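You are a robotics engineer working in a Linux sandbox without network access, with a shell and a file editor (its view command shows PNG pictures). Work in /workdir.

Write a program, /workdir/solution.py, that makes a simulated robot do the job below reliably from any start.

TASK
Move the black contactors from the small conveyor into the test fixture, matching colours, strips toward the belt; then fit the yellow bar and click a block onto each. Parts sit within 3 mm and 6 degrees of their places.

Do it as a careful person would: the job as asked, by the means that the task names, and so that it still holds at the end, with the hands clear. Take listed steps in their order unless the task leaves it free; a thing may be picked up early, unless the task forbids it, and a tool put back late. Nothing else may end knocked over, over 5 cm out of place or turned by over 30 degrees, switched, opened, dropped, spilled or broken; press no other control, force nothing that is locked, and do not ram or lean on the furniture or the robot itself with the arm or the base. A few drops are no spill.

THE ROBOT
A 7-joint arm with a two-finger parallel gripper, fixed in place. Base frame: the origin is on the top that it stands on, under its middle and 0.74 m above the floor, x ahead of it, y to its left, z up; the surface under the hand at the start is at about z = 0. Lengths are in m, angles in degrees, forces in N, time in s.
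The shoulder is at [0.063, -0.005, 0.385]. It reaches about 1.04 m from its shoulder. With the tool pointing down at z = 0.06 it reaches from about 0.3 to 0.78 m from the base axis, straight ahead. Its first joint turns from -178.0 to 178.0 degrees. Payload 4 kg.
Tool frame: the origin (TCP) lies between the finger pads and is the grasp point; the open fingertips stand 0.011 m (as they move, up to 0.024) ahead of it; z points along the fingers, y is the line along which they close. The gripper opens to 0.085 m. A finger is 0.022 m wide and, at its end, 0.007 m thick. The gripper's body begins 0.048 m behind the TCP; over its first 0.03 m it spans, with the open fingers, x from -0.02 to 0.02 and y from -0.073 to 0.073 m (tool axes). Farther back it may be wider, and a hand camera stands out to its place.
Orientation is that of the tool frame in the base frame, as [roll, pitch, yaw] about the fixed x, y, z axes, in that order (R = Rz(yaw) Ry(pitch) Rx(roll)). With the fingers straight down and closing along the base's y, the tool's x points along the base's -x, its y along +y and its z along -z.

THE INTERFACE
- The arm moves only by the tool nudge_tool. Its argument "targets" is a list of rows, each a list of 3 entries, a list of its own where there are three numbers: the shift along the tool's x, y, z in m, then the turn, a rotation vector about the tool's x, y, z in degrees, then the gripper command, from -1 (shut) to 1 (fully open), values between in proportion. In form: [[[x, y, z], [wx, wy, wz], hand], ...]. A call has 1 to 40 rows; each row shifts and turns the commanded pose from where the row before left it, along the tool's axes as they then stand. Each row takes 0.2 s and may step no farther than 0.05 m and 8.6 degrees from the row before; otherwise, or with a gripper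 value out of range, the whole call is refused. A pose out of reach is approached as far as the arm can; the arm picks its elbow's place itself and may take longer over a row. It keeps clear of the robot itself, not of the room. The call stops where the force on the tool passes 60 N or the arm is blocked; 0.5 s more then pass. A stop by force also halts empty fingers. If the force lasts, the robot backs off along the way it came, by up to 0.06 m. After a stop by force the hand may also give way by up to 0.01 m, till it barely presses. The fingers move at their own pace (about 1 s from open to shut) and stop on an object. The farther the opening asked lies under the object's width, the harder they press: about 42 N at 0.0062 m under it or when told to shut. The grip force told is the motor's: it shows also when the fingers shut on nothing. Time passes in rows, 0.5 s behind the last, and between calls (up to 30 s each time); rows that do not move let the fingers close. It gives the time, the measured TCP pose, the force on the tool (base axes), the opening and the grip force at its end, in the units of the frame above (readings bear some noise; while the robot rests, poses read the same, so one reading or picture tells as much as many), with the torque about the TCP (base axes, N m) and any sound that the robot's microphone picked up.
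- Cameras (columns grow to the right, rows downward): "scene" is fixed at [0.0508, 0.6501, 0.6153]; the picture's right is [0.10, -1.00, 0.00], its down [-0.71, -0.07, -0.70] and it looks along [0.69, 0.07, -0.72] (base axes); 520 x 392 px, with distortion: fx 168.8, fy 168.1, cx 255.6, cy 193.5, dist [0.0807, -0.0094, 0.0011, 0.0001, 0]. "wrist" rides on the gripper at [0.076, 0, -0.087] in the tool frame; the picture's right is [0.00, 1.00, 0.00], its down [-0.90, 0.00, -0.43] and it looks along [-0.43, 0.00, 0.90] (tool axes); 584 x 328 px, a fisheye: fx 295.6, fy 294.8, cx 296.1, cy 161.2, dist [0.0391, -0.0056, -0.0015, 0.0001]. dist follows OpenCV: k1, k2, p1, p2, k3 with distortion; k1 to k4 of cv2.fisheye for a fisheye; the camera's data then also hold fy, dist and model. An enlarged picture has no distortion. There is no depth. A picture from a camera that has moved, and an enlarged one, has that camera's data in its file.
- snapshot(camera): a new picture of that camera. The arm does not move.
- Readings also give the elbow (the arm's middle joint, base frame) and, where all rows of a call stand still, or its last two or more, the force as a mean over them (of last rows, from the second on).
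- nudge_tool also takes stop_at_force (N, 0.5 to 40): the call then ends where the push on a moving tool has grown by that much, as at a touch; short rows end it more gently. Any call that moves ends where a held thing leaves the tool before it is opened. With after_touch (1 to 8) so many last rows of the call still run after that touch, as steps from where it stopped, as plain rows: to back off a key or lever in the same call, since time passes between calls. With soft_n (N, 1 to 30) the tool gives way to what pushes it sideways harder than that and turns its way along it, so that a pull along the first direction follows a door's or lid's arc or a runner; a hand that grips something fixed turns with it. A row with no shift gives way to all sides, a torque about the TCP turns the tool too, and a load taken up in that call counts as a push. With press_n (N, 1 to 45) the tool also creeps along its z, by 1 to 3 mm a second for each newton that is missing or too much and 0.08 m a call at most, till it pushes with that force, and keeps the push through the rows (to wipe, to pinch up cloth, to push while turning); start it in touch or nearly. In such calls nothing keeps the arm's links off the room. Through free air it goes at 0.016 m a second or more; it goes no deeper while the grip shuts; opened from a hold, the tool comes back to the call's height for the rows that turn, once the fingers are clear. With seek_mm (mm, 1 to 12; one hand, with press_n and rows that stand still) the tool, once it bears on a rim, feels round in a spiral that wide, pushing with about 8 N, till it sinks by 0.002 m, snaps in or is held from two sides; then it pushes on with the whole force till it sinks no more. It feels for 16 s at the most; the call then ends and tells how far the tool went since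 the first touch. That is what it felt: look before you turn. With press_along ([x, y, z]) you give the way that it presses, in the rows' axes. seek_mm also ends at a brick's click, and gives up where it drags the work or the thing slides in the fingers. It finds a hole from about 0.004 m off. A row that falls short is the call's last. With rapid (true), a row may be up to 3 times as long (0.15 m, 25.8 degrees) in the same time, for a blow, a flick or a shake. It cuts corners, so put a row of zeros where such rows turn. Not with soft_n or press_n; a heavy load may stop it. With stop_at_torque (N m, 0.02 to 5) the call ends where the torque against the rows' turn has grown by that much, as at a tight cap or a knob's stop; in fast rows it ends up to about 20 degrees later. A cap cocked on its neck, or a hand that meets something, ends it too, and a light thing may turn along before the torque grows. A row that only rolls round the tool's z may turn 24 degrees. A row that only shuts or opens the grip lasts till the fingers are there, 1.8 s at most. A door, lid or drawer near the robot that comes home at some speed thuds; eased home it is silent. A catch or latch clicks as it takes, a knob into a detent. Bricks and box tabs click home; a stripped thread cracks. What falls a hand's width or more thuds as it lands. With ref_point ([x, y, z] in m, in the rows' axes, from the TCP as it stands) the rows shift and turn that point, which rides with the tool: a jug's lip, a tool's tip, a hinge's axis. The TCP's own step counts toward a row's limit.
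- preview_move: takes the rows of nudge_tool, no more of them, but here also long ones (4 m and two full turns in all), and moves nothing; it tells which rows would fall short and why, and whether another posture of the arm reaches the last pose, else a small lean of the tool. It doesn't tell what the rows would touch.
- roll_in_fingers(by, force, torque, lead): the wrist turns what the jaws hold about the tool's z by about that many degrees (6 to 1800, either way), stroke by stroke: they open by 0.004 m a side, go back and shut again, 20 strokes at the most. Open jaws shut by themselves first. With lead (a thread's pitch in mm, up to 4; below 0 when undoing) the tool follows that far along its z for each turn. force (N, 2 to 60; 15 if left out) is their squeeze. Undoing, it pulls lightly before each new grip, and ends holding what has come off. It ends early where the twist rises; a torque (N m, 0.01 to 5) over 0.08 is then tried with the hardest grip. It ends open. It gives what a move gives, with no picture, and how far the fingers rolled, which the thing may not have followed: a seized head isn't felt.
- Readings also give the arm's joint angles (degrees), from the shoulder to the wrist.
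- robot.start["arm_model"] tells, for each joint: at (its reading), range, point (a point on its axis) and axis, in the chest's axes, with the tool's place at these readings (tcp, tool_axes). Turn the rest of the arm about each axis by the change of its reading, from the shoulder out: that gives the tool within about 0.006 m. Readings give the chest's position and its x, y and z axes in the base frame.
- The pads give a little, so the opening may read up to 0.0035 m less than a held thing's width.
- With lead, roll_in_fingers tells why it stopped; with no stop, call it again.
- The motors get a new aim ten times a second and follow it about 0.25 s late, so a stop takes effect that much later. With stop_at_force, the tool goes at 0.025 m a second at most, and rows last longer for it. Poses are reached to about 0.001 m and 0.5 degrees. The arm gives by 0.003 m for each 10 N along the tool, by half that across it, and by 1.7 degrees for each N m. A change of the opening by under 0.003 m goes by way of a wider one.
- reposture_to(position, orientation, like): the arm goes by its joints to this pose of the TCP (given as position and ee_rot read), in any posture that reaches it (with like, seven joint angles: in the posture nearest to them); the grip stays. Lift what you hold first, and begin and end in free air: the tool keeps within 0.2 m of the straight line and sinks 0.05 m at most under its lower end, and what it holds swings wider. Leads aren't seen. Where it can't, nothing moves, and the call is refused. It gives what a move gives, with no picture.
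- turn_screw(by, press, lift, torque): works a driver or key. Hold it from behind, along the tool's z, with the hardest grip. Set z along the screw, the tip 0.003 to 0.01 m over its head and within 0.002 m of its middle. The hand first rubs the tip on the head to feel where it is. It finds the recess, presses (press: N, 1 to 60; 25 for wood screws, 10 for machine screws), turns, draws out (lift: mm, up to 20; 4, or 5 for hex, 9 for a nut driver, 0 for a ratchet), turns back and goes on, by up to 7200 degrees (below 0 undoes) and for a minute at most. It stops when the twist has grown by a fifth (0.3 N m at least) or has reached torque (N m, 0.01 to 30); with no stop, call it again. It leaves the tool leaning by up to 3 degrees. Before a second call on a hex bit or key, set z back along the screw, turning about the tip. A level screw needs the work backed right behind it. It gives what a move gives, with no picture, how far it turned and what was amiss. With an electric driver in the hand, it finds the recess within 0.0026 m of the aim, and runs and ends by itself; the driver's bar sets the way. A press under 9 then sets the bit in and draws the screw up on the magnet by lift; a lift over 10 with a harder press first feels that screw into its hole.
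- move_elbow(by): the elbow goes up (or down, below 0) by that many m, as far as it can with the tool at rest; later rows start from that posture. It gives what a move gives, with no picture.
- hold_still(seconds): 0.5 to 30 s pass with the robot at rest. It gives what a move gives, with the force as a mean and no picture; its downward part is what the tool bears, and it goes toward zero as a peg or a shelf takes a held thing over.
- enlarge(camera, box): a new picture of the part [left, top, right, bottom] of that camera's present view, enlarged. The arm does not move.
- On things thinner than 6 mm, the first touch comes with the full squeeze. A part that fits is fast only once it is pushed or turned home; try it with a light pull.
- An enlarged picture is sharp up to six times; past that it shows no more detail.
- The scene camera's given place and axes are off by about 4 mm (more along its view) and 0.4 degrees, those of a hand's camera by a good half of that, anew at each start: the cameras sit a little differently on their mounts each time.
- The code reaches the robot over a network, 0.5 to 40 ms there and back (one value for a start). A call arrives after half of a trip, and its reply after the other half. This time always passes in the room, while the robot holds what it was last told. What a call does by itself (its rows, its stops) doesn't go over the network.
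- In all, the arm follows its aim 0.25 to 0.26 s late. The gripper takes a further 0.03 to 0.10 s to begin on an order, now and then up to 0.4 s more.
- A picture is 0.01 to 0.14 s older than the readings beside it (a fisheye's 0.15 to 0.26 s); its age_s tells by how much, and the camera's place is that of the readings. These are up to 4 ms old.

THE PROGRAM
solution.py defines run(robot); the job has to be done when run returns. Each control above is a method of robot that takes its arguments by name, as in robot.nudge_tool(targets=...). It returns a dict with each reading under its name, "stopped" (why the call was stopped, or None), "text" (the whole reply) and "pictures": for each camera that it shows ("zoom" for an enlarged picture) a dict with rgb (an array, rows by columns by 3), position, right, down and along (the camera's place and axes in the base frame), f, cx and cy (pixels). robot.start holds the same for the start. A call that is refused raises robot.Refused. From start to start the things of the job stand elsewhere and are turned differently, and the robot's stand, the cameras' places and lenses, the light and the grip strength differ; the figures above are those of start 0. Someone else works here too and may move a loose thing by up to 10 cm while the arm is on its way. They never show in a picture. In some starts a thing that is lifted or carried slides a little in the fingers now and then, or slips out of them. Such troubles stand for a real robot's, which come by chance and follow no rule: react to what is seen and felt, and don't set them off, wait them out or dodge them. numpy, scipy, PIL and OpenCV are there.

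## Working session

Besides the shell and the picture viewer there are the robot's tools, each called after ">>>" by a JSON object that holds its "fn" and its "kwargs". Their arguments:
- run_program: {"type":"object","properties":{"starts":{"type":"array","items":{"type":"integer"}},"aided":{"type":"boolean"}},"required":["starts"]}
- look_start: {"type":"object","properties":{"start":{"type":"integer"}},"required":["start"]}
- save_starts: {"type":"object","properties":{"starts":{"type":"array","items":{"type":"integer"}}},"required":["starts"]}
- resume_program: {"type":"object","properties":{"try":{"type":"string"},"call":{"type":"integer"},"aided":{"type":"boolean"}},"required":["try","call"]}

Start 0 reads:
time: 0.0
position: [0.3791, 0.2806, 0.3307]
ee_rot: [-180.0, 0.0, -180.0]
wrist_force: [-0.1, -0.4, 0.8]
ft_torque: [-0.01, 0.01, 0.02]
finger_gap: 0.0853
gripper_force: 0.1
joint angles: [32.3, 20.6, -12.1, 96.2, 4.7, 63.7, 134.2]
elbow: [0.1883, 0.0723, 0.7796]
chest position: [-0.0, 0.0001, 0.385]
chest axes: [[1.0, 0.0004, 0.0], [-0.0004, 1.0, 0.0], [0.0, 0.0, 1.0]]
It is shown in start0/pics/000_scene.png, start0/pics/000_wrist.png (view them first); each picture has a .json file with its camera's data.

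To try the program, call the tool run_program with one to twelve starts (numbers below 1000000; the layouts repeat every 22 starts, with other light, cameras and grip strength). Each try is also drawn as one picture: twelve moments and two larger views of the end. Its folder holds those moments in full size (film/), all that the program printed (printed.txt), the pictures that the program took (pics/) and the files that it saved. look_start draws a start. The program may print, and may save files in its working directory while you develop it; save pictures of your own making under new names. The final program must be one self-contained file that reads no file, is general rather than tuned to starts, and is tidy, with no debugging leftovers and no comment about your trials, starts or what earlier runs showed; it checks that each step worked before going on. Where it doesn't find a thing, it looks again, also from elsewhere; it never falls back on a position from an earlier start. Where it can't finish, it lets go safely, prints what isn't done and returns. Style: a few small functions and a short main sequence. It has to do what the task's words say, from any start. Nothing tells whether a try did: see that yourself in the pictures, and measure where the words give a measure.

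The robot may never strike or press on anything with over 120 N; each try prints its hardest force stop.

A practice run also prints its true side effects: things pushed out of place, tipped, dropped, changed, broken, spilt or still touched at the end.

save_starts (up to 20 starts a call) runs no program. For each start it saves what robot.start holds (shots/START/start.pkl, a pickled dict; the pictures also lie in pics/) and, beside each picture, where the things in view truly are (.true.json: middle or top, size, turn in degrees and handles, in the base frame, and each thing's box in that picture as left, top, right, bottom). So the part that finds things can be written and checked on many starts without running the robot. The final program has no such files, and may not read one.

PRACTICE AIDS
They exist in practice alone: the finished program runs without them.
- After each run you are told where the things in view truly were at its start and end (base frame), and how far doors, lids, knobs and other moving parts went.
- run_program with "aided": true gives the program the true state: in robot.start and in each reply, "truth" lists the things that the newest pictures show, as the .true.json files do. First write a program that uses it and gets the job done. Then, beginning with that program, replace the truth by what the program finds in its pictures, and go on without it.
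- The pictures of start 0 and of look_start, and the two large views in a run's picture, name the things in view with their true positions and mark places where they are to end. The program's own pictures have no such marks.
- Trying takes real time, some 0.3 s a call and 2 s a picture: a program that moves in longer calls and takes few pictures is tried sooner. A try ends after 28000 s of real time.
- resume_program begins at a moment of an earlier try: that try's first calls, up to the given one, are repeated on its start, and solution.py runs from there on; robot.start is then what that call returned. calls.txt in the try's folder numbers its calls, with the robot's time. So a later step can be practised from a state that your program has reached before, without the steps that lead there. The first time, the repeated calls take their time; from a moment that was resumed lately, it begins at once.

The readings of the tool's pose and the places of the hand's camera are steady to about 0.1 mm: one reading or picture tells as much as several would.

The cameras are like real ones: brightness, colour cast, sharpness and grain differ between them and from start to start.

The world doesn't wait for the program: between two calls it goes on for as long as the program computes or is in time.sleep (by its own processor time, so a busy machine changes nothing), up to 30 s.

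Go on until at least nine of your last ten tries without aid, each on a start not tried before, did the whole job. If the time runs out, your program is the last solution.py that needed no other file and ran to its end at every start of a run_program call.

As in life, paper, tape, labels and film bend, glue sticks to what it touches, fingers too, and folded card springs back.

```bash
cd /workdir; ls -laR . | head -50; cat start0/pics/*.json; nproc; free -g; python3 -c "import cv2, scipy, numpy; print(cv2.__version__, scipy.__version__, numpy.__version__)"
```

```text
.:
total 16
drwxr-xr-x  4 agent agent 4096 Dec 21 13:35 .
drwxr-xr-x 22 root  root  4096 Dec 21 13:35 ..
drwxr-xr-x  2 agent agent 4096 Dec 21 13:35 pics
drwxr-xr-x  3 agent agent 4096 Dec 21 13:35 start0

./pics:
total 8
drwxr-xr-x 2 agent agent 4096 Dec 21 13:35 .
drwxr-xr-x 4 agent agent 4096 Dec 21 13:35 ..

./start0:
total 12
drwxr-xr-x 3 agent agent 4096 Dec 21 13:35 .
drwxr-xr-x 4 agent agent 4096 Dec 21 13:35 ..
drwxr-xr-x 2 agent agent 4096 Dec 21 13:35 pics

./start0/pics:
total 524
drwxr-xr-x 2 agent agent   4096 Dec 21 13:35 .
drwxr-xr-x 3 agent agent   4096 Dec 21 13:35 ..
-rw-r--r-- 1 agent agent    276 Jan  1  1970 000_scene.json
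-rw-r--r-- 1 agent agent 259329 Jan  1  1970 000_scene.png
-rw-r--r-- 1 agent agent    270 Jan  1  1970 000_wrist.json
-rw-r--r-- 1 agent agent 257772 Jan  1  1970 000_wrist.png
{"position": [0.0508, 0.6501, 0.6153], "right": [0.0988, -0.9951, 0.0], "down": [-0.7128, -0.0708, -0.6978], "along": [0.6944, 0.0689, -0.7163], "f": 168.8, "cx": 255.6, "cy": 193.5, "fy": 168.1, "dist": [0.0807, -0.0094, 0.0011, 0.0001, 0], "model": "radial", "age_s": 0.113}{"position": [0.3031, 0.2803, 0.4182], "right": [-0.0004, 1.0, -0.0002], "down": [0.9031, 0.0004, 0.4294], "along": [0.4294, 0.0, -0.9031], "f": 295.6, "cx": 296.1, "cy": 161.2, "fy": 294.8, "dist": [0.0391, -0.0056, -0.0015, 0.0001], "model": "fisheye", "age_s": 0.259}2
               total        used        free      shared  buff/cache   available
Mem:               3           0           3           0           0           3
Swap:              0           0           0
4.12.0 1.16.1 2.3.5
```

View /workdir/start0/pics/000_scene.png

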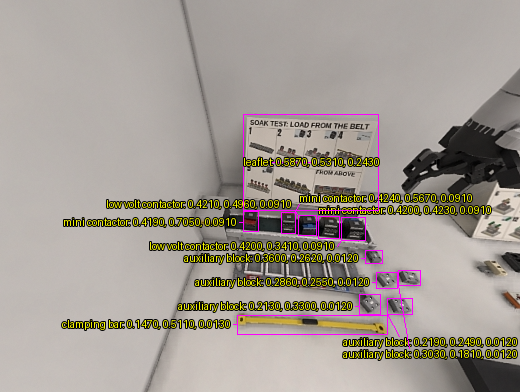

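View /workdir/start0/pics/000_wrist.png

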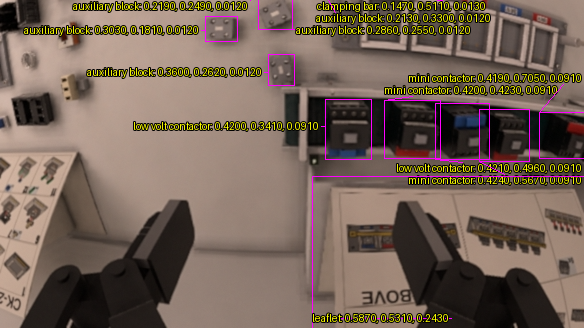

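>>> {"fn": "save_starts", "kwargs": {"starts": [0,1,2,3,4,5,6,7,8,9,10,11,12,13,14,15,16,17,18,19]}}

```text
shots/0: start.pkl, pics/000_scene.true.json, pics/000_wrist.true.json
shots/1: start.pkl, pics/000_scene.true.json, pics/000_wrist.true.json
shots/2: start.pkl, pics/000_scene.true.json, pics/000_wrist.true.json
shots/3: start.pkl, pics/000_scene.true.json, pics/000_wrist.true.json
shots/4: start.pkl, pics/000_scene.true.json, pics/000_wrist.true.json
shots/5: start.pkl, pics/000_scene.true.json, pics/000_wrist.true.json
shots/6: start.pkl, pics/000_scene.true.json, pics/000_wrist.true.json
shots/7: start.pkl, pics/000_scene.true.json, pics/000_wrist.true.json
shots/8: start.pkl, pics/000_scene.true.json, pics/000_wrist.true.json
shots/9: start.pkl, pics/000_scene.true.json, pics/000_wrist.true.json
shots/10: start.pkl, pics/000_scene.true.json, pics/000_wrist.true.json
shots/11: start.pkl, pics/000_scene.true.json, pics/000_wrist.true.json
shots/12: start.pkl, pics/000_scene.true.json, pics/000_wrist.true.json
shots/13: start.pkl, pics/000_scene.true.json, pics/000_wrist.true.json
shots/14: start.pkl, pics/000_scene.true.json, pics/000_wrist.true.json
shots/15: start.pkl, pics/000_scene.true.json, pics/000_wrist.true.json
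shots/16: start.pkl, pics/000_scene.true.json, pics/000_wrist.true.json
shots/17: start.pkl, pics/000_scene.true.json, pics/000_wrist.true.json
shots/18: start.pkl, pics/000_scene.true.json, pics/000_wrist.true.json
shots/19: start.pkl, pics/000_scene.true.json, pics/000_wrist.true.json
```

>>> {"fn": "look_start", "kwargs": {"start": 1}}

```text
time: 0.0
position: [0.3315, -0.2793, 0.3215]
ee_rot: [-180.0, 0.0, -180.0]
wrist_force: [-0.4, 0.6, 0.3]
ft_torque: [-0.05, 0.0, 0.04]
finger_gap: 0.0851
gripper_force: 0.1
joint angles: [-43.2, 16.1, 3.5, 104.0, -1.1, 59.9, -132.9]
elbow: [0.1424, -0.0845, 0.7871]
chest position: [0.0, -0.0, 0.3849]
chest axes: [[1.0, -0.0002, 0.0], [0.0002, 1.0, 0.0], [0.0, 0.0, 1.0]]
pictures: runs/002_start1/pics/000_scene.png, runs/002_start1/pics/000_wrist.png
```

```bash
cd /workdir; ls -R shots/0 runs; cat shots/0/pics/000_scene.true.json; echo; cat shots/0/pics/000_wrist.true.json; python3 -c "
import pickle
s=pickle.load(open('shots/0/start.pkl','rb'))
for k,v in s.items():
    if k=='pictures':
        for c,p in v.items(): print(c,{a:(b if a!='rgb' else b.shape) for a,b in p.items()})
    else: print(k,v)
"
```

```text
runs:
002_start1

runs/002_start1:
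pics

runs/002_start1/pics:
000_scene.json
000_scene.png
000_wrist.json
000_wrist.png

shots/0:
pics
start.pkl

shots/0/pics:
000_scene.json
000_scene.png
000_scene.true.json
000_wrist.json
000_wrist.png
000_wrist.true.json
{"time_s": 0.0, "things": [{"name": "low volt contactor", "centre": [0.42, 0.341, 0.091], "size": [0.045, 0.058, 0.062], "yaw": -89.0, "tilt": 0, "foot_top_z": [0.06, 0.122], "box": [341, 217, 365, 240]}, {"name": "mini contactor", "centre": [0.42, 0.423, 0.091], "size": [0.045, 0.058, 0.062], "yaw": -91.0, "tilt": 0, "foot_top_z": [0.06, 0.122], "box": [318, 216, 339, 238]}, {"name": "low volt contactor", "centre": [0.421, 0.496, 0.091], "size": [0.045, 0.058, 0.062], "yaw": 96.0, "tilt": 0, "foot_top_z": [0.06, 0.122], "box": [298, 215, 316, 235]}, {"name": "mini contactor", "centre": [0.424, 0.567, 0.091], "size": [0.045, 0.058, 0.062], "yaw": -89.0, "tilt": 0, "foot_top_z": [0.06, 0.122], "box": [281, 212, 295, 233]}, {"name": "mini contactor", "centre": [0.419, 0.705, 0.091], "size": [0.045, 0.058, 0.062], "yaw": 87.0, "tilt": 0, "foot_top_z": [0.06, 0.122], "box": [243, 211, 258, 231]}, {"name": "clamping bar", "centre": [0.147, 0.511, 0.013], "size": [0.402, 0.02, 0.026], "yaw": -86.0, "tilt": 0, "foot_top_z": [0.0, 0.026], "box": [237, 315, 387, 334]}, {"name": "auxiliary block", "centre": [0.213, 0.33, 0.012], "size": [0.036, 0.028, 0.024], "yaw": -56.0, "tilt": 0, "foot_top_z": [0.0, 0.024], "box": [359, 294, 380, 314]}, {"name": "auxiliary block", "centre": [0.219, 0.249, 0.012], "size": [0.036, 0.028, 0.024], "yaw": -83.0, "tilt": 0, "foot_top_z": [0.0, 0.024], "box": [387, 298, 412, 314]}, {"name": "auxiliary block", "centre": [0.36, 0.262, 0.012], "size": [0.036, 0.028, 0.024], "yaw": 9.0, "tilt": 0, "foot_top_z": [0.0, 0.024], "box": [365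, 250, 382, 263]}, {"name": "auxiliary block", "centre": [0.303, 0.181, 0.012], "size": [0.036, 0.028, 0.024], "yaw": -93.0, "tilt": 0, "foot_top_z": [0.0, 0.024], "box": [398, 270, 420, 285]}, {"name": "auxiliary block", "centre": [0.286, 0.255, 0.012], "size": [0.036, 0.028, 0.024], "yaw": -67.0, "tilt": 0, "foot_top_z": [0.0, 0.024], "box": [376, 272, 397, 288]}, {"name": "leaflet", "centre": [0.587, 0.531, 0.243], "size": [0.42, 0.193, 0.265], "yaw": -92.0, "tilt": 0, "foot_top_z": [0.11, 0.375], "box": [243, 114, 378, 210]}]}
{"time_s": 0.0, "things": [{"name": "low volt contactor", "centre": [0.42, 0.341, 0.091], "size": [0.045, 0.058, 0.062], "yaw": -89.0, "tilt": 0, "foot_top_z": [0.06, 0.122], "box": [325, 99, 371, 159]}, {"name": "mini contactor", "centre": [0.42, 0.423, 0.091], "size": [0.045, 0.058, 0.062], "yaw": -91.0, "tilt": 0, "foot_top_z": [0.06, 0.122], "box": [384, 100, 440, 158]}, {"name": "low volt contactor", "centre": [0.421, 0.496, 0.091], "size": [0.045, 0.058, 0.062], "yaw": 96.0, "tilt": 0, "foot_top_z": [0.06, 0.122], "box": [435, 103, 489, 159]}, {"name": "mini contactor", "centre": [0.424, 0.567, 0.091], "size": [0.045, 0.058, 0.062], "yaw": -89.0, "tilt": 0, "foot_top_z": [0.06, 0.122], "box": [479, 109, 529, 161]}, {"name": "mini contactor", "centre": [0.419, 0.705, 0.091], "size": [0.045, 0.058, 0.062], "yaw": 87.0, "tilt": 0, "foot_top_z": [0.06, 0.122], "box": [539, 112, 588, 158]}, {"name": "clamping bar", "centre": [0.147, 0.511, 0.013], "size": [0.402, 0.02, 0.026], "yaw": -86.0, "tilt": 0, "foot_top_z": [0.0, 0.026], "box": [317, -100, 568, -12]}, {"name": "auxiliary block", "centre": [0.213, 0.33, 0.012], "size": [0.036, 0.028, 0.024], "yaw": -56.0, "tilt": 0, "foot_top_z": [0.0, 0.024], "box": [316, -58, 355, -21]}, {"name": "auxiliary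 block", "centre": [0.219, 0.249, 0.012], "size": [0.036, 0.028, 0.024], "yaw": -83.0, "tilt": 0, "foot_top_z": [0.0, 0.024], "box": [254, -50, 287, -22]}, {"name": "auxiliary block", "centre": [0.36, 0.262, 0.012], "size": [0.036, 0.028, 0.024], "yaw": 9.0, "tilt": 0, "foot_top_z": [0.0, 0.024], "box": [268, 54, 294, 85]}, {"name": "auxiliary block", "centre": [0.303, 0.181, 0.012], "size": [0.036, 0.028, 0.024], "yaw": -93.0, "tilt": 0, "foot_top_z": [0.0, 0.024], "box": [205, 16, 237, 41]}, {"name": "auxiliary block", "centre": [0.286, 0.255, 0.012], "size": [0.036, 0.028, 0.024], "yaw": -67.0, "tilt": 0, "foot_top_z": [0.0, 0.024], "box": [258, -2, 292, 29]}, {"name": "leaflet", "centre": [0.587, 0.531, 0.243], "size": [0.42, 0.193, 0.265], "yaw": -92.0, "tilt": 0, "foot_top_z": [0.11, 0.375], "box": [312, 176, 644, 468]}]}stopped None
text time: 0.0
position: [0.3791, 0.2806, 0.3307]
ee_rot: [-180.0, 0.0, -180.0]
wrist_force: [-0.1, -0.4, 0.8]
ft_torque: [-0.01, 0.01, 0.02]
finger_gap: 0.0853
gripper_force: 0.1
joint angles: [32.3, 20.6, -12.1, 96.2, 4.7, 63.7, 134.2]
elbow: [0.1883, 0.0723, 0.7796]
chest position: [-0.0, 0.0001, 0.385]
chest axes: [[1.0, 0.0004, 0.0], [-0.0004, 1.0, 0.0], [0.0, 0.0, 1.0]]
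time 0.0
position [0.3791, 0.2806, 0.3307]
ee_rot [-180.0, 0.0, -180.0]
wrist_force [-0.1, -0.4, 0.8]
ft_torque [-0.01, 0.01, 0.02]
finger_gap 0.0853
gripper_force 0.1
joint angles [32.3, 20.6, -12.1, 96.2, 4.7, 63.7, 134.2]
elbow [0.1883, 0.0723, 0.7796]
chest position [-0.0, 0.0001, 0.385]
chest axes [[1.0, 0.0004, 0.0], [-0.0004, 1.0, 0.0], [0.0, 0.0, 1.0]]
scene {'position': array([0.0508, 0.6501, 0.6153]), 'right': array([ 0.0988, -0.9951,  0.    ]), 'down': array([-0.7128, -0.0708, -0.6978]), 'along': array([ 0.6944,  0.0689, -0.7163]), 'f': 168.8, 'cx': 255.6, 'cy': 193.5, 'fy': 168.1, 'dist': array([ 0.0807, -0.0094,  0.0011,  0.0001,  0.    ]), 'model': 'radial', 'age_s': 0.113, 'rgb': (392, 520, 3)}
wrist {'position': array([0.3031, 0.2803, 0.4182]), 'right': array([-4.e-04,  1.e+00, -2.e-04]), 'down': array([9.031e-01, 4.000e-04, 4.294e-01]), 'along': array([ 0.4294,  0.    , -0.9031]), 'f': 295.6, 'cx': 296.1, 'cy': 161.2, 'fy': 294.8, 'dist': array([ 0.0391, -0.0056, -0.0015,  0.0001]), 'model': 'fisheye', 'age_s': 0.259, 'rgb': (328, 584, 3)}
arm_model {'at': [32.29, 20.63, -12.14, 96.19, 4.74, 63.69, 134.25], 'range': [[-175.0, 175.0], [-126.0, 126.0], [-175.0, 175.0], [2.0, 145.0], [-175.0, 175.0], [-117.0, 117.0], [-175.0, 175.0]], 'point': [[0.06, 0.0, -0.1283], [0.0629, -0.0045, 0.0], [0.1289, 0.0297, 0.1969], [0.1872, 0.0738, 0.3943], [0.3131, 0.2123, 0.3024], [0.3792, 0.2805, 0.2554], [0.3791, 0.2806, 0.088]], 'axis': [[0.0, 0.0, 1.0], [-0.5342, 0.8454, 0.0], [-0.2978, -0.1882, -0.9359], [-0.6886, 0.7213, 0.0741], [-0.6252, -0.6424, 0.4433], [-0.7166, 0.6975, 0.0], [0.0, 0.0001, 1.0]], 'slides': [False, False, False, False, False, False, False], 'tcp': [0.3791, 0.2806, -0.0541], 'tool_axes': [[-1.0, -0.0004, 0.0], [-0.0004, 1.0, -0.0001], [0.0, -0.0001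, -1.0]]}
```

View /workdir/runs/002_start1/pics/000_scene.png

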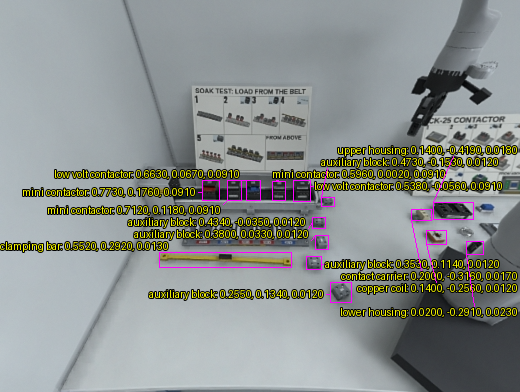

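View /workdir/runs/002_start1/pics/000_wrist.png

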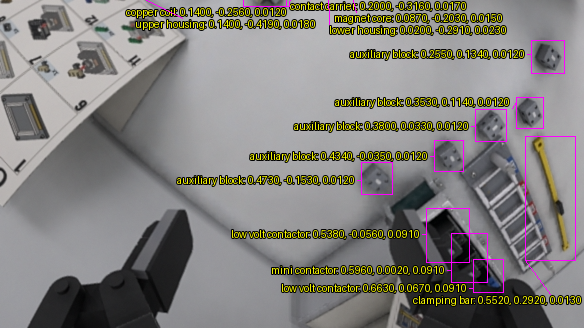

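```bash
cd /workdir; mkdir -p dev; cat > dev/mont.py <<'E'
import pickle, numpy as np, json
from PIL import Image, ImageDraw
for cam in ['scene','wrist']:
  for part in range(2):
    ims=[]
    for i in range(part*10,part*10+10):
        s=pickle.load(open(f'shots/{i}/start.pkl','rb'))
        im=Image.fromarray(s['pictures'][cam]['rgb']); ImageDraw.Draw(im).text((3,3),str(i),fill=(255,0,0)); ims.append(im)
    w=max(i.width for i in ims);h=max(i.height for i in ims)
    M=Image.new('RGB',(w*3,h*4))
    for k,im in enumerate(ims): M.paste(im,((k%3)*w,(k//3)*h))
    M.save(f'dev/m_{cam}{part}.png')
for i in range(20):
    s=pickle.load(open(f'shots/{i}/start.pkl','rb'))
    t=json.load(open(f'shots/{i}/pics/000_scene.true.json'))
    p=s['pictures']['scene'];w=s['pictures']['wrist']
    print(i,s['position'],s['ee_rot'],'cam',p['position'],p['along'],p['f'],p['rgb'].shape,p['model'],'| w',w['f'],w['rgb'].shape,w['model'], np.round(w['position']-s['position'],3), w['along'])
    for th in t['things']:
        if th['name'] in('low volt contactor','mini contactor','clamping bar','auxiliary block') : print('     ',th['name'],th['centre'],th['yaw'],th['size'], round(np.hypot(*th['centre'][:2]),3))
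E
python3 dev/mont.py
```

```text
0 [0.3791, 0.2806, 0.3307] [-180.0, 0.0, -180.0] cam [0.0508 0.6501 0.6153] [ 0.6944  0.0689 -0.7163] 168.8 (392, 520, 3) radial | w 295.6 (328, 584, 3) fisheye [-0.076 -0.     0.088] [ 0.4294  0.     -0.9031]
      low volt contactor [0.42, 0.341, 0.091] -89.0 [0.045, 0.058, 0.062] 0.541
      mini contactor [0.42, 0.423, 0.091] -91.0 [0.045, 0.058, 0.062] 0.596
      low volt contactor [0.421, 0.496, 0.091] 96.0 [0.045, 0.058, 0.062] 0.651
      mini contactor [0.424, 0.567, 0.091] -89.0 [0.045, 0.058, 0.062] 0.708
      mini contactor [0.419, 0.705, 0.091] 87.0 [0.045, 0.058, 0.062] 0.82
      clamping bar [0.147, 0.511, 0.013] -86.0 [0.402, 0.02, 0.026] 0.532
      auxiliary block [0.213, 0.33, 0.012] -56.0 [0.036, 0.028, 0.024] 0.393
      auxiliary block [0.219, 0.249, 0.012] -83.0 [0.036, 0.028, 0.024] 0.332
      auxiliary block [0.36, 0.262, 0.012] 9.0 [0.036, 0.028, 0.024] 0.445
      auxiliary block [0.303, 0.181, 0.012] -93.0 [0.036, 0.028, 0.024] 0.353
      auxiliary block [0.286, 0.255, 0.012] -67.0 [0.036, 0.028, 0.024] 0.383
1 [0.3315, -0.2793, 0.3215] [-180.0, 0.0, -180.0] cam [0.2206 0.4994 0.6153] [ 0.5305 -0.5264 -0.6644] 223.0 (392, 520, 3) radial | w 295.6 (328, 584, 3) fisheye [-0.076 -0.001  0.088] [ 4.293e-01 -9.000e-04 -9.031e-01]
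      low volt contactor [0.538, -0.056, 0.091] -134.0 [0.045, 0.058, 0.062] 0.541
      mini contactor [0.596, 0.002, 0.091] -137.0 [0.045, 0.058, 0.062] 0.596
      low volt contactor [0.663, 0.067, 0.091] 49.0 [0.045, 0.058, 0.062] 0.666
      mini contactor [0.712, 0.118, 0.091] -134.0 [0.045, 0.058, 0.062] 0.722
      mini contactor [0.773, 0.176, 0.091] 42.0 [0.045, 0.058, 0.062] 0.793
      clamping bar [0.552, 0.292, 0.013] -138.0 [0.402, 0.02, 0.026] 0.624
      auxiliary block [0.353, 0.114, 0.012] -136.0 [0.036, 0.028, 0.024] 0.371
      auxiliary block [0.255, 0.134, 0.012] -113.0 [0.036, 0.028, 0.024] 0.288
      auxiliary block [0.38, 0.033, 0.012] -41.0 [0.036, 0.028, 0.024] 0.381
      auxiliary block [0.434, -0.035, 0.012] -140.0 [0.036, 0.028, 0.024] 0.435
      auxiliary block [0.473, -0.153, 0.012] -130.0 [0.036, 0.028, 0.024] 0.497
2 [0.3568, 0.2594, 0.3152] [180.0, 0.0, -180.0] cam [ 0.2206 -0.4993  0.6155] [ 0.5319  0.5819 -0.6152] 207.6 (392, 520, 3) radial | w 295.6 (328, 584, 3) fisheye [-0.075  0.     0.088] [ 0.4298  0.001  -0.903 ]
      low volt contactor [0.538, -0.056, 0.091] -134.0 [0.045, 0.058, 0.062] 0.541
      mini contactor [0.593, -0.002, 0.091] -129.0 [0.045, 0.058, 0.062] 0.593
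      low volt contactor [0.649, 0.056, 0.091] 39.0 [0.045, 0.058, 0.062] 0.651
      mini contactor [0.712, 0.118, 0.091] -134.0 [0.045, 0.058, 0.062] 0.722
      mini contactor [0.772, 0.18, 0.091] 47.0 [0.045, 0.058, 0.062] 0.793
      clamping bar [0.499, 0.236, 0.013] -135.0 [0.402, 0.02, 0.026] 0.552
      auxiliary block [0.332, 0.143, 0.012] -122.0 [0.036, 0.028, 0.024] 0.361
      auxiliary block [0.224, 0.038, 0.012] -125.0 [0.036, 0.028, 0.024] 0.227
      auxiliary block [0.402, -0.03, 0.012] -76.0 [0.036, 0.028, 0.024] 0.403
      auxiliary block [0.369, 0.03, 0.012] -132.0 [0.036, 0.028, 0.024] 0.37
      auxiliary block [0.344, -0.11, 0.012] -133.0 [0.036, 0.028, 0.024] 0.361
3 [0.2484, 0.3413, 0.349] [-180.0, 0.0, -180.0] cam [0.3998 0.4997 0.615 ] [-0.1921 -0.2976 -0.9352] 164.4 (392, 520, 3) radial | w 295.6 (328, 584, 3) fisheye [-0.076  0.     0.088] [ 4.308e-01 -4.000e-04 -9.025e-01]
      low volt contactor [0.42, 0.341, 0.091] -89.0 [0.045, 0.058, 0.062] 0.541
      mini contactor [0.42, 0.423, 0.091] -92.0 [0.045, 0.058, 0.062] 0.596
      low volt contactor [0.42, 0.505, 0.091] 91.0 [0.045, 0.058, 0.062] 0.657
      mini contactor [0.42, 0.578, 0.091] -89.0 [0.045, 0.058, 0.062] 0.714
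      mini contactor [0.42, 0.669, 0.091] 89.0 [0.045, 0.058, 0.062] 0.79
      clamping bar [0.153, 0.594, 0.013] -89.0 [0.402, 0.02, 0.026] 0.613
      auxiliary block [0.142, 0.33, 0.012] -80.0 [0.036, 0.028, 0.024] 0.359
      auxiliary block [0.167, 0.217, 0.012] -129.0 [0.036, 0.028, 0.024] 0.274
      auxiliary block [0.342, 0.281, 0.012] -10.0 [0.036, 0.028, 0.024] 0.443
      auxiliary block [0.413, 0.224, 0.012] -97.0 [0.036, 0.028, 0.024] 0.47
      auxiliary block [0.24, 0.267, 0.012] -68.0 [0.036, 0.028, 0.024] 0.359
4 [-0.0126, 0.4597, 0.3267] [-180.0, 0.0, -180.0] cam [0.3998 0.5001 0.775 ] [-0.1755  0.0717 -0.9819] 186.7 (392, 520, 3) radial | w 295.6 (328, 584, 3) fisheye [-0.076 -0.     0.088] [ 4.302e-01  8.000e-04 -9.028e-01]
      low volt contactor [0.42, 0.341, 0.091] -89.0 [0.045, 0.058, 0.062] 0.541
      mini contactor [0.42, 0.423, 0.091] -91.0 [0.045, 0.058, 0.062] 0.596
      low volt contactor [0.42, 0.505, 0.091] 91.0 [0.045, 0.058, 0.062] 0.657
      mini contactor [0.421, 0.584, 0.091] -91.0 [0.045, 0.058, 0.062] 0.72
      mini contactor [0.42, 0.669, 0.091] 89.0 [0.045, 0.058, 0.062] 0.79
      clamping bar [0.188, 0.621, 0.013] -90.0 [0.402, 0.02, 0.026] 0.649
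      auxiliary block [0.173, 0.351, 0.012] -49.0 [0.036, 0.028, 0.024] 0.391
      auxiliary block [0.207, 0.231, 0.012] -62.0 [0.036, 0.028, 0.024] 0.31
      auxiliary block [0.276, 0.268, 0.012] -26.0 [0.036, 0.028, 0.024] 0.385
      auxiliary block [0.226, 0.163, 0.012] -110.0 [0.036, 0.028, 0.024] 0.279
      auxiliary block [0.475, 0.222, 0.012] -122.0 [0.036, 0.028, 0.024] 0.524
5 [0.1181, 0.4767, 0.3059] [180.0, 0.0, -180.0] cam [0.3999 0.6496 0.775 ] [-0.0984 -0.323  -0.9413] 244.8 (392, 520, 3) radial | w 295.6 (328, 584, 3) fisheye [-0.075 -0.     0.088] [ 4.298e-01 -3.000e-04 -9.030e-01]
      low volt contactor [0.421, 0.337, 0.091] -82.0 [0.045, 0.058, 0.062] 0.539
      mini contactor [0.421, 0.423, 0.091] -88.0 [0.045, 0.058, 0.062] 0.597
      low volt contactor [0.42, 0.505, 0.091] 91.0 [0.045, 0.058, 0.062] 0.657
      mini contactor [0.416, 0.57, 0.091] -90.0 [0.045, 0.058, 0.062] 0.706
      mini contactor [0.417, 0.701, 0.091] 93.0 [0.045, 0.058, 0.062] 0.816
      clamping bar [0.149, 0.537, 0.013] -85.0 [0.402, 0.02, 0.026] 0.557
      auxiliary block [0.185, 0.285, 0.012] -74.0 [0.036, 0.028, 0.024] 0.34
      auxiliary block [0.211, 0.224, 0.012] -117.0 [0.036, 0.028, 0.024] 0.308
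      auxiliary block [0.291, 0.276, 0.012] -39.0 [0.036, 0.028, 0.024] 0.401
      auxiliary block [0.364, 0.262, 0.012] -88.0 [0.036, 0.028, 0.024] 0.448
      auxiliary block [0.446, 0.196, 0.012] -80.0 [0.036, 0.028, 0.024] 0.487
6 [0.5296, -0.0804, 0.2974] [-180.0, 0.0, -180.0] cam [0.2202 0.6492 0.7753] [ 0.145  -0.6501 -0.7459] 221.9 (392, 520, 3) radial | w 295.6 (328, 584, 3) fisheye [-0.075  0.     0.088] [ 4.312e-01  3.000e-04 -9.022e-01]
      low volt contactor [0.535, -0.056, 0.091] -131.0 [0.045, 0.058, 0.062] 0.538
      mini contactor [0.596, 0.002, 0.091] -137.0 [0.045, 0.058, 0.062] 0.596
      low volt contactor [0.65, 0.06, 0.091] 45.0 [0.045, 0.058, 0.062] 0.653
      mini contactor [0.724, 0.129, 0.091] -128.0 [0.045, 0.058, 0.062] 0.735
      mini contactor [0.792, 0.2, 0.091] 48.0 [0.045, 0.058, 0.062] 0.817
      clamping bar [0.48, 0.25, 0.013] -144.0 [0.402, 0.02, 0.026] 0.541
      auxiliary block [0.335, 0.048, 0.012] -137.0 [0.036, 0.028, 0.024] 0.338
      auxiliary block [0.28, -0.003, 0.012] -137.0 [0.036, 0.028, 0.024] 0.28
      auxiliary block [0.423, -0.025, 0.012] -38.0 [0.036, 0.028, 0.024] 0.424
      auxiliary block [0.254, 0.038, 0.012] -138.0 [0.036, 0.028, 0.024] 0.257
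      auxiliary block [0.407, -0.127, 0.012] -123.0 [0.036, 0.028, 0.024] 0.426
7 [0.4516, 0.086, 0.3777] [180.0, 0.0, -180.0] cam [0.3999 0.6495 0.7751] [-0.0521 -0.3959 -0.9168] 169.1 (392, 520, 3) radial | w 295.6 (328, 584, 3) fisheye [-0.075 -0.     0.088] [ 0.4304  0.0013 -0.9026]
      low volt contactor [0.42, 0.341, 0.091] -89.0 [0.045, 0.058, 0.062] 0.541
      mini contactor [0.42, 0.407, 0.091] -82.0 [0.045, 0.058, 0.062] 0.585
      low volt contactor [0.416, 0.503, 0.091] 90.0 [0.045, 0.058, 0.062] 0.653
      mini contactor [0.416, 0.606, 0.091] -89.0 [0.045, 0.058, 0.062] 0.735
      mini contactor [0.421, 0.685, 0.091] 82.0 [0.045, 0.058, 0.062] 0.804
      clamping bar [0.169, 0.577, 0.013] -92.0 [0.402, 0.02, 0.026] 0.601
      auxiliary block [0.161, 0.327, 0.012] -54.0 [0.036, 0.028, 0.024] 0.364
      auxiliary block [0.101, 0.311, 0.012] -104.0 [0.036, 0.028, 0.024] 0.327
      auxiliary block [0.22, 0.252, 0.012] -25.0 [0.036, 0.028, 0.024] 0.335
      auxiliary block [0.225, 0.191, 0.012] -108.0 [0.036, 0.028, 0.024] 0.295
      auxiliary block [0.387, 0.222, 0.012] -100.0 [0.036, 0.028, 0.024] 0.446
8 [0.4976, 0.2914, 0.2894] [180.0, 0.0, 180.0] cam [ 0.2207 -0.4993  0.7754] [ 0.5133  0.5506 -0.6583] 233.6 (392, 520, 3) radial | w 295.6 (328, 584, 3) fisheye [-0.076  0.001  0.088] [ 0.4301  0.     -0.9028]
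      low volt contactor [0.538, -0.056, 0.091] -134.0 [0.045, 0.058, 0.062] 0.541
      mini contactor [0.593, -0.002, 0.091] -132.0 [0.045, 0.058, 0.062] 0.593
      low volt contactor [0.657, 0.061, 0.091] 52.0 [0.045, 0.058, 0.062] 0.66
      mini contactor [0.705, 0.109, 0.091] -135.0 [0.045, 0.058, 0.062] 0.713
      mini contactor [0.78, 0.188, 0.091] 47.0 [0.045, 0.058, 0.062] 0.802
      clamping bar [0.521, 0.293, 0.013] -143.0 [0.402, 0.02, 0.026] 0.598
      auxiliary block [0.283, 0.174, 0.012] -103.0 [0.036, 0.028, 0.024] 0.332
      auxiliary block [0.238, 0.083, 0.012] -123.0 [0.036, 0.028, 0.024] 0.252
      auxiliary block [0.312, 0.042, 0.012] -48.0 [0.036, 0.028, 0.024] 0.315
      auxiliary block [0.331, -0.047, 0.012] -107.0 [0.036, 0.028, 0.024] 0.334
      auxiliary block [0.459, -0.128, 0.012] -126.0 [0.036, 0.028, 0.024] 0.477
9 [0.2946, 0.4152, 0.2998] [-180.0, 0.0, -179.9] cam [ 0.4    -0.4993  0.7753] [-0.0289  0.6277 -0.7779] 213.2 (392, 520, 3) radial | w 295.6 (328, 584, 3) fisheye [-0.076  0.001  0.088] [ 4.311e-01 -7.000e-04 -9.023e-01]
      low volt contactor [0.423, 0.347, 0.091] -89.0 [0.045, 0.058, 0.062] 0.547
      mini contactor [0.416, 0.413, 0.091] -91.0 [0.045, 0.058, 0.062] 0.586
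      low volt contactor [0.421, 0.522, 0.091] 89.0 [0.045, 0.058, 0.062] 0.671
      mini contactor [0.42, 0.587, 0.091] -89.0 [0.045, 0.058, 0.062] 0.722
      mini contactor [0.416, 0.659, 0.091] 92.0 [0.045, 0.058, 0.062] 0.779
      clamping bar [0.138, 0.532, 0.013] -84.0 [0.402, 0.02, 0.026] 0.55
      auxiliary block [0.157, 0.279, 0.012] -79.0 [0.036, 0.028, 0.024] 0.32
      auxiliary block [0.232, 0.158, 0.012] -74.0 [0.036, 0.028, 0.024] 0.281
      auxiliary block [0.241, 0.266, 0.012] -30.0 [0.036, 0.028, 0.024] 0.359
      auxiliary block [0.337, 0.292, 0.012] -70.0 [0.036, 0.028, 0.024] 0.446
      auxiliary block [0.355, 0.226, 0.012] -78.0 [0.036, 0.028, 0.024] 0.421
10 [0.5424, -0.0516, 0.3475] [180.0, 0.0, 180.0] cam [-1.1119  2.1601  0.6513] [ 0.1214 -0.9662 -0.2274] 229.8 (392, 520, 3) radial | w 295.6 (328, 584, 3) fisheye [-0.076  0.001  0.088] [ 0.4306 -0.001  -0.9026]
      low volt contactor [0.54, -0.053, 0.091] -135.0 [0.045, 0.058, 0.062] 0.543
      mini contactor [0.591, -0.006, 0.091] -137.0 [0.045, 0.058, 0.062] 0.591
      low volt contactor [0.654, 0.055, 0.091] 45.0 [0.045, 0.058, 0.062] 0.656
      mini contactor [0.72, 0.121, 0.091] -135.0 [0.045, 0.058, 0.062] 0.73
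      mini contactor [0.77, 0.176, 0.091] 44.0 [0.045, 0.058, 0.062] 0.79
      clamping bar [0.553, 0.289, 0.013] -130.0 [0.402, 0.02, 0.026] 0.624
      auxiliary block [0.269, 0.128, 0.012] -157.0 [0.036, 0.028, 0.024] 0.298
      auxiliary block [0.298, 0.064, 0.012] -157.0 [0.036, 0.028, 0.024] 0.305
      auxiliary block [0.364, 0.116, 0.012] -85.0 [0.036, 0.028, 0.024] 0.382
      auxiliary block [0.351, 0.041, 0.012] -147.0 [0.036, 0.028, 0.024] 0.353
      auxiliary block [0.33, -0.068, 0.012] -166.0 [0.036, 0.028, 0.024] 0.337
11 [0.0434, 0.4504, 0.2995] [180.0, 0.0, -180.0] cam [0.4    0.6493 0.7752] [ 0.0691 -0.5729 -0.8167] 164.4 (392, 520, 3) radial | w 295.6 (328, 584, 3) fisheye [-0.076 -0.001  0.088] [ 4.295e-01  5.000e-04 -9.031e-01]
      low volt contactor [0.42, 0.341, 0.091] -89.0 [0.045, 0.058, 0.062] 0.541
      mini contactor [0.417, 0.43, 0.091] -92.0 [0.045, 0.058, 0.062] 0.599
      low volt contactor [0.424, 0.496, 0.091] 91.0 [0.045, 0.058, 0.062] 0.653
      mini contactor [0.42, 0.587, 0.091] -89.0 [0.045, 0.058, 0.062] 0.722
      mini contactor [0.424, 0.692, 0.091] 89.0 [0.045, 0.058, 0.062] 0.812
      clamping bar [0.153, 0.521, 0.013] -97.0 [0.402, 0.02, 0.026] 0.543
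      auxiliary block [0.076, 0.373, 0.012] -109.0 [0.036, 0.028, 0.024] 0.381
      auxiliary block [0.228, 0.222, 0.012] -91.0 [0.036, 0.028, 0.024] 0.318
      auxiliary block [0.158, 0.28, 0.012] 30.0 [0.036, 0.028, 0.024] 0.322
      auxiliary block [0.279, 0.178, 0.012] -108.0 [0.036, 0.028, 0.024] 0.331
      auxiliary block [0.376, 0.235, 0.012] -91.0 [0.036, 0.028, 0.024] 0.443
12 [0.2328, 0.3964, 0.377] [-180.0, 0.0, 180.0] cam [0.3996 0.6499 0.775 ] [-0.2563 -0.0691 -0.9641] 262.5 (392, 520, 3) radial | w 295.6 (328, 584, 3) fisheye [-0.075  0.001  0.088] [ 4.306e-01 -3.000e-04 -9.025e-01]
      low volt contactor [0.42, 0.341, 0.091] -89.0 [0.045, 0.058, 0.062] 0.541
      mini contactor [0.419, 0.433, 0.091] -83.0 [0.045, 0.058, 0.062] 0.603
      low volt contactor [0.42, 0.505, 0.091] 91.0 [0.045, 0.058, 0.062] 0.657
      mini contactor [0.42, 0.587, 0.091] -89.0 [0.045, 0.058, 0.062] 0.722
      mini contactor [0.416, 0.68, 0.091] 92.0 [0.045, 0.058, 0.062] 0.797
      clamping bar [0.141, 0.568, 0.013] -105.0 [0.402, 0.02, 0.026] 0.585
      auxiliary block [0.134, 0.311, 0.012] -76.0 [0.036, 0.028, 0.024] 0.339
      auxiliary block [0.171, 0.248, 0.012] -110.0 [0.036, 0.028, 0.024] 0.301
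      auxiliary block [0.202, 0.307, 0.012] -35.0 [0.036, 0.028, 0.024] 0.367
      auxiliary block [0.359, 0.272, 0.012] -83.0 [0.036, 0.028, 0.024] 0.45
      auxiliary block [0.301, 0.288, 0.012] -100.0 [0.036, 0.028, 0.024] 0.417
13 [0.4086, 0.1413, 0.3644] [-180.0, 0.1, -180.0] cam [ 0.2198 -0.4992  0.7753] [-0.143   0.6282 -0.7648] 212.7 (392, 520, 3) radial | w 295.6 (328, 584, 3) fisheye [-0.077  0.001  0.088] [ 0.4318  0.0013 -0.902 ]
      low volt contactor [0.42, 0.341, 0.091] -89.0 [0.045, 0.058, 0.062] 0.541
      mini contactor [0.419, 0.413, 0.091] -81.0 [0.045, 0.058, 0.062] 0.588
      low volt contactor [0.417, 0.523, 0.091] 86.0 [0.045, 0.058, 0.062] 0.669
      mini contactor [0.422, 0.59, 0.091] -87.0 [0.045, 0.058, 0.062] 0.725
      mini contactor [0.42, 0.72, 0.091] 99.0 [0.045, 0.058, 0.062] 0.834
      clamping bar [0.16, 0.587, 0.013] -92.0 [0.402, 0.02, 0.026] 0.608
      auxiliary block [0.163, 0.281, 0.012] -109.0 [0.036, 0.028, 0.024] 0.325
      auxiliary block [0.146, 0.202, 0.012] -61.0 [0.036, 0.028, 0.024] 0.249
      auxiliary block [0.193, 0.349, 0.012] 16.0 [0.036, 0.028, 0.024] 0.399
      auxiliary block [0.284, 0.266, 0.012] -126.0 [0.036, 0.028, 0.024] 0.389
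      auxiliary block [0.402, 0.242, 0.012] -112.0 [0.036, 0.028, 0.024] 0.469
14 [0.3845, -0.2605, 0.3043] [-180.0, 0.0, 180.0] cam [ 0.2208 -0.4998  0.7752] [ 0.5962  0.1493 -0.7888] 218.3 (392, 520, 3) radial | w 295.6 (328, 584, 3) fisheye [-0.075  0.     0.088] [ 4.298e-01  3.000e-04 -9.029e-01]
      low volt contactor [0.341, -0.42, 0.091] -179.0 [0.045, 0.058, 0.062] 0.541
      mini contactor [0.424, -0.418, 0.091] 175.0 [0.045, 0.058, 0.062] 0.595
      low volt contactor [0.506, -0.419, 0.091] -4.0 [0.045, 0.058, 0.062] 0.657
      mini contactor [0.587, -0.42, 0.091] -179.0 [0.045, 0.058, 0.062] 0.722
      mini contactor [0.66, -0.421, 0.091] 1.0 [0.045, 0.058, 0.062] 0.783
      clamping bar [0.548, -0.161, 0.013] 175.0 [0.402, 0.02, 0.026] 0.571
      auxiliary block [0.377, -0.09, 0.012] -171.0 [0.036, 0.028, 0.024] 0.388
      auxiliary block [0.309, -0.131, 0.012] 161.0 [0.036, 0.028, 0.024] 0.336
      auxiliary block [0.26, -0.26, 0.012] -95.0 [0.036, 0.028, 0.024] 0.368
      auxiliary block [0.276, -0.205, 0.012] 169.0 [0.036, 0.028, 0.024] 0.344
      auxiliary block [0.295, -0.343, 0.012] -160.0 [0.036, 0.028, 0.024] 0.452
15 [0.5595, -0.0199, 0.3152] [-180.0, 0.0, 180.0] cam [-2.7393 -1.1957  1.4995] [ 0.4788  0.4406 -0.7593] 244.6 (392, 520, 3) radial | w 295.6 (328, 584, 3) fisheye [-0.076  0.     0.088] [ 4.314e-01  8.000e-04 -9.021e-01]
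      low volt contactor [0.538, -0.056, 0.091] -134.0 [0.045, 0.058, 0.062] 0.541
      mini contactor [0.604, 0.01, 0.091] -138.0 [0.045, 0.058, 0.062] 0.604
      low volt contactor [0.661, 0.063, 0.091] 50.0 [0.045, 0.058, 0.062] 0.664
      mini contactor [0.714, 0.121, 0.091] -135.0 [0.045, 0.058, 0.062] 0.724
      mini contactor [0.764, 0.172, 0.091] 45.0 [0.045, 0.058, 0.062] 0.783
      clamping bar [0.487, 0.276, 0.013] -127.0 [0.402, 0.02, 0.026] 0.56
      auxiliary block [0.28, 0.076, 0.012] -135.0 [0.036, 0.028, 0.024] 0.29
      auxiliary block [0.248, 0.107, 0.012] -129.0 [0.036, 0.028, 0.024] 0.27
      auxiliary block [0.356, 0.055, 0.012] -30.0 [0.036, 0.028, 0.024] 0.36
      auxiliary block [0.384, -0.012, 0.012] -102.0 [0.036, 0.028, 0.024] 0.384
      auxiliary block [0.476, -0.17, 0.012] -175.0 [0.036, 0.028, 0.024] 0.505
16 [0.2707, 0.3716, 0.3436] [180.0, 0.0, 180.0] cam [0.0507 0.6496 0.6152] [ 0.4901 -0.2957 -0.82  ] 220.1 (392, 520, 3) radial | w 295.6 (328, 584, 3) fisheye [-0.076  0.001  0.088] [ 4.317e-01  7.000e-04 -9.020e-01]
      low volt contactor [0.42, 0.341, 0.091] -89.0 [0.045, 0.058, 0.062] 0.541
      mini contactor [0.422, 0.412, 0.091] -91.0 [0.045, 0.058, 0.062] 0.59
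      low volt contactor [0.421, 0.514, 0.091] 90.0 [0.045, 0.058, 0.062] 0.664
      mini contactor [0.419, 0.606, 0.091] -90.0 [0.045, 0.058, 0.062] 0.737
      mini contactor [0.42, 0.669, 0.091] 89.0 [0.045, 0.058, 0.062] 0.79
      clamping bar [0.15, 0.568, 0.013] -92.0 [0.402, 0.02, 0.026] 0.587
      auxiliary block [0.118, 0.289, 0.012] -63.0 [0.036, 0.028, 0.024] 0.312
      auxiliary block [0.217, 0.161, 0.012] -103.0 [0.036, 0.028, 0.024] 0.27
      auxiliary block [0.188, 0.248, 0.012] -27.0 [0.036, 0.028, 0.024] 0.311
      auxiliary block [0.262, 0.269, 0.012] -92.0 [0.036, 0.028, 0.024] 0.376
      auxiliary block [0.374, 0.228, 0.012] -67.0 [0.036, 0.028, 0.024] 0.438
17 [0.5418, 0.0619, 0.3136] [180.0, 0.0, 180.0] cam [0.4001 0.4997 0.775 ] [ 0.094  -0.2419 -0.9657] 178.3 (392, 520, 3) radial | w 295.6 (328, 584, 3) fisheye [-0.076  0.     0.088] [ 0.4307  0.0011 -0.9025]
      low volt contactor [0.42, 0.341, 0.091] -89.0 [0.045, 0.058, 0.062] 0.541
      mini contactor [0.418, 0.429, 0.091] -88.0 [0.045, 0.058, 0.062] 0.599
      low volt contactor [0.42, 0.505, 0.091] 91.0 [0.045, 0.058, 0.062] 0.657
      mini contactor [0.42, 0.578, 0.091] -93.0 [0.045, 0.058, 0.062] 0.714
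      mini contactor [0.42, 0.669, 0.091] 89.0 [0.045, 0.058, 0.062] 0.79
      clamping bar [0.158, 0.549, 0.013] -105.0 [0.402, 0.02, 0.026] 0.571
      auxiliary block [0.213, 0.29, 0.012] -112.0 [0.036, 0.028, 0.024] 0.36
      auxiliary block [0.128, 0.215, 0.012] -82.0 [0.036, 0.028, 0.024] 0.25
      auxiliary block [0.354, 0.28, 0.012] -32.0 [0.036, 0.028, 0.024] 0.451
      auxiliary block [0.208, 0.22, 0.012] -82.0 [0.036, 0.028, 0.024] 0.303
      auxiliary block [0.306, 0.176, 0.012] -73.0 [0.036, 0.028, 0.024] 0.353
18 [0.5006, 0.2116, 0.3319] [180.0, 0.0, 180.0] cam [ 0.0505 -0.4991  0.6154] [ 0.381   0.6559 -0.6517] 203.2 (392, 520, 3) radial | w 295.6 (328, 584, 3) fisheye [-0.076  0.     0.088] [ 4.304e-01  4.000e-04 -9.026e-01]
      low volt contactor [0.538, -0.056, 0.091] -134.0 [0.045, 0.058, 0.062] 0.541
      mini contactor [0.597, 0.006, 0.091] -138.0 [0.045, 0.058, 0.062] 0.597
      low volt contactor [0.651, 0.056, 0.091] 50.0 [0.045, 0.058, 0.062] 0.653
      mini contactor [0.713, 0.119, 0.091] -136.0 [0.045, 0.058, 0.062] 0.723
      mini contactor [0.77, 0.176, 0.091] 44.0 [0.045, 0.058, 0.062] 0.79
      clamping bar [0.496, 0.248, 0.013] -136.0 [0.402, 0.02, 0.026] 0.555
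      auxiliary block [0.275, 0.091, 0.012] -120.0 [0.036, 0.028, 0.024] 0.29
      auxiliary block [0.264, -0.027, 0.012] -150.0 [0.036, 0.028, 0.024] 0.265
      auxiliary block [0.438, -0.025, 0.012] -22.0 [0.036, 0.028, 0.024] 0.439
      auxiliary block [0.238, 0.037, 0.012] -150.0 [0.036, 0.028, 0.024] 0.241
      auxiliary block [0.386, -0.076, 0.012] -125.0 [0.036, 0.028, 0.024] 0.393
19 [0.4068, 0.1392, 0.314] [-180.0, 0.0, -180.0] cam [0.0503 0.6489 0.6157] [ 0.2584 -0.8887 -0.3787] 181.9 (392, 520, 3) radial | w 295.6 (328, 584, 3) fisheye [-0.076  0.001  0.088] [ 0.4297 -0.0014 -0.903 ]
      low volt contactor [0.538, -0.056, 0.091] -134.0 [0.045, 0.058, 0.062] 0.541
      mini contactor [0.596, 0.002, 0.091] -137.0 [0.045, 0.058, 0.062] 0.596
      low volt contactor [0.667, 0.078, 0.091] 43.0 [0.045, 0.058, 0.062] 0.672
      mini contactor [0.717, 0.123, 0.091] -135.0 [0.045, 0.058, 0.062] 0.727
      mini contactor [0.766, 0.178, 0.091] 45.0 [0.045, 0.058, 0.062] 0.786
      clamping bar [0.468, 0.273, 0.013] -124.0 [0.402, 0.02, 0.026] 0.542
      auxiliary block [0.32, 0.066, 0.012] -149.0 [0.036, 0.028, 0.024] 0.327
      auxiliary block [0.265, 0.139, 0.012] -180.0 [0.036, 0.028, 0.024] 0.299
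      auxiliary block [0.438, -0.044, 0.012] -33.0 [0.036, 0.028, 0.024] 0.44
      auxiliary block [0.345, -0.046, 0.012] -155.0 [0.036, 0.028, 0.024] 0.348
      auxiliary block [0.402, -0.121, 0.012] -169.0 [0.036, 0.028, 0.024] 0.42
```

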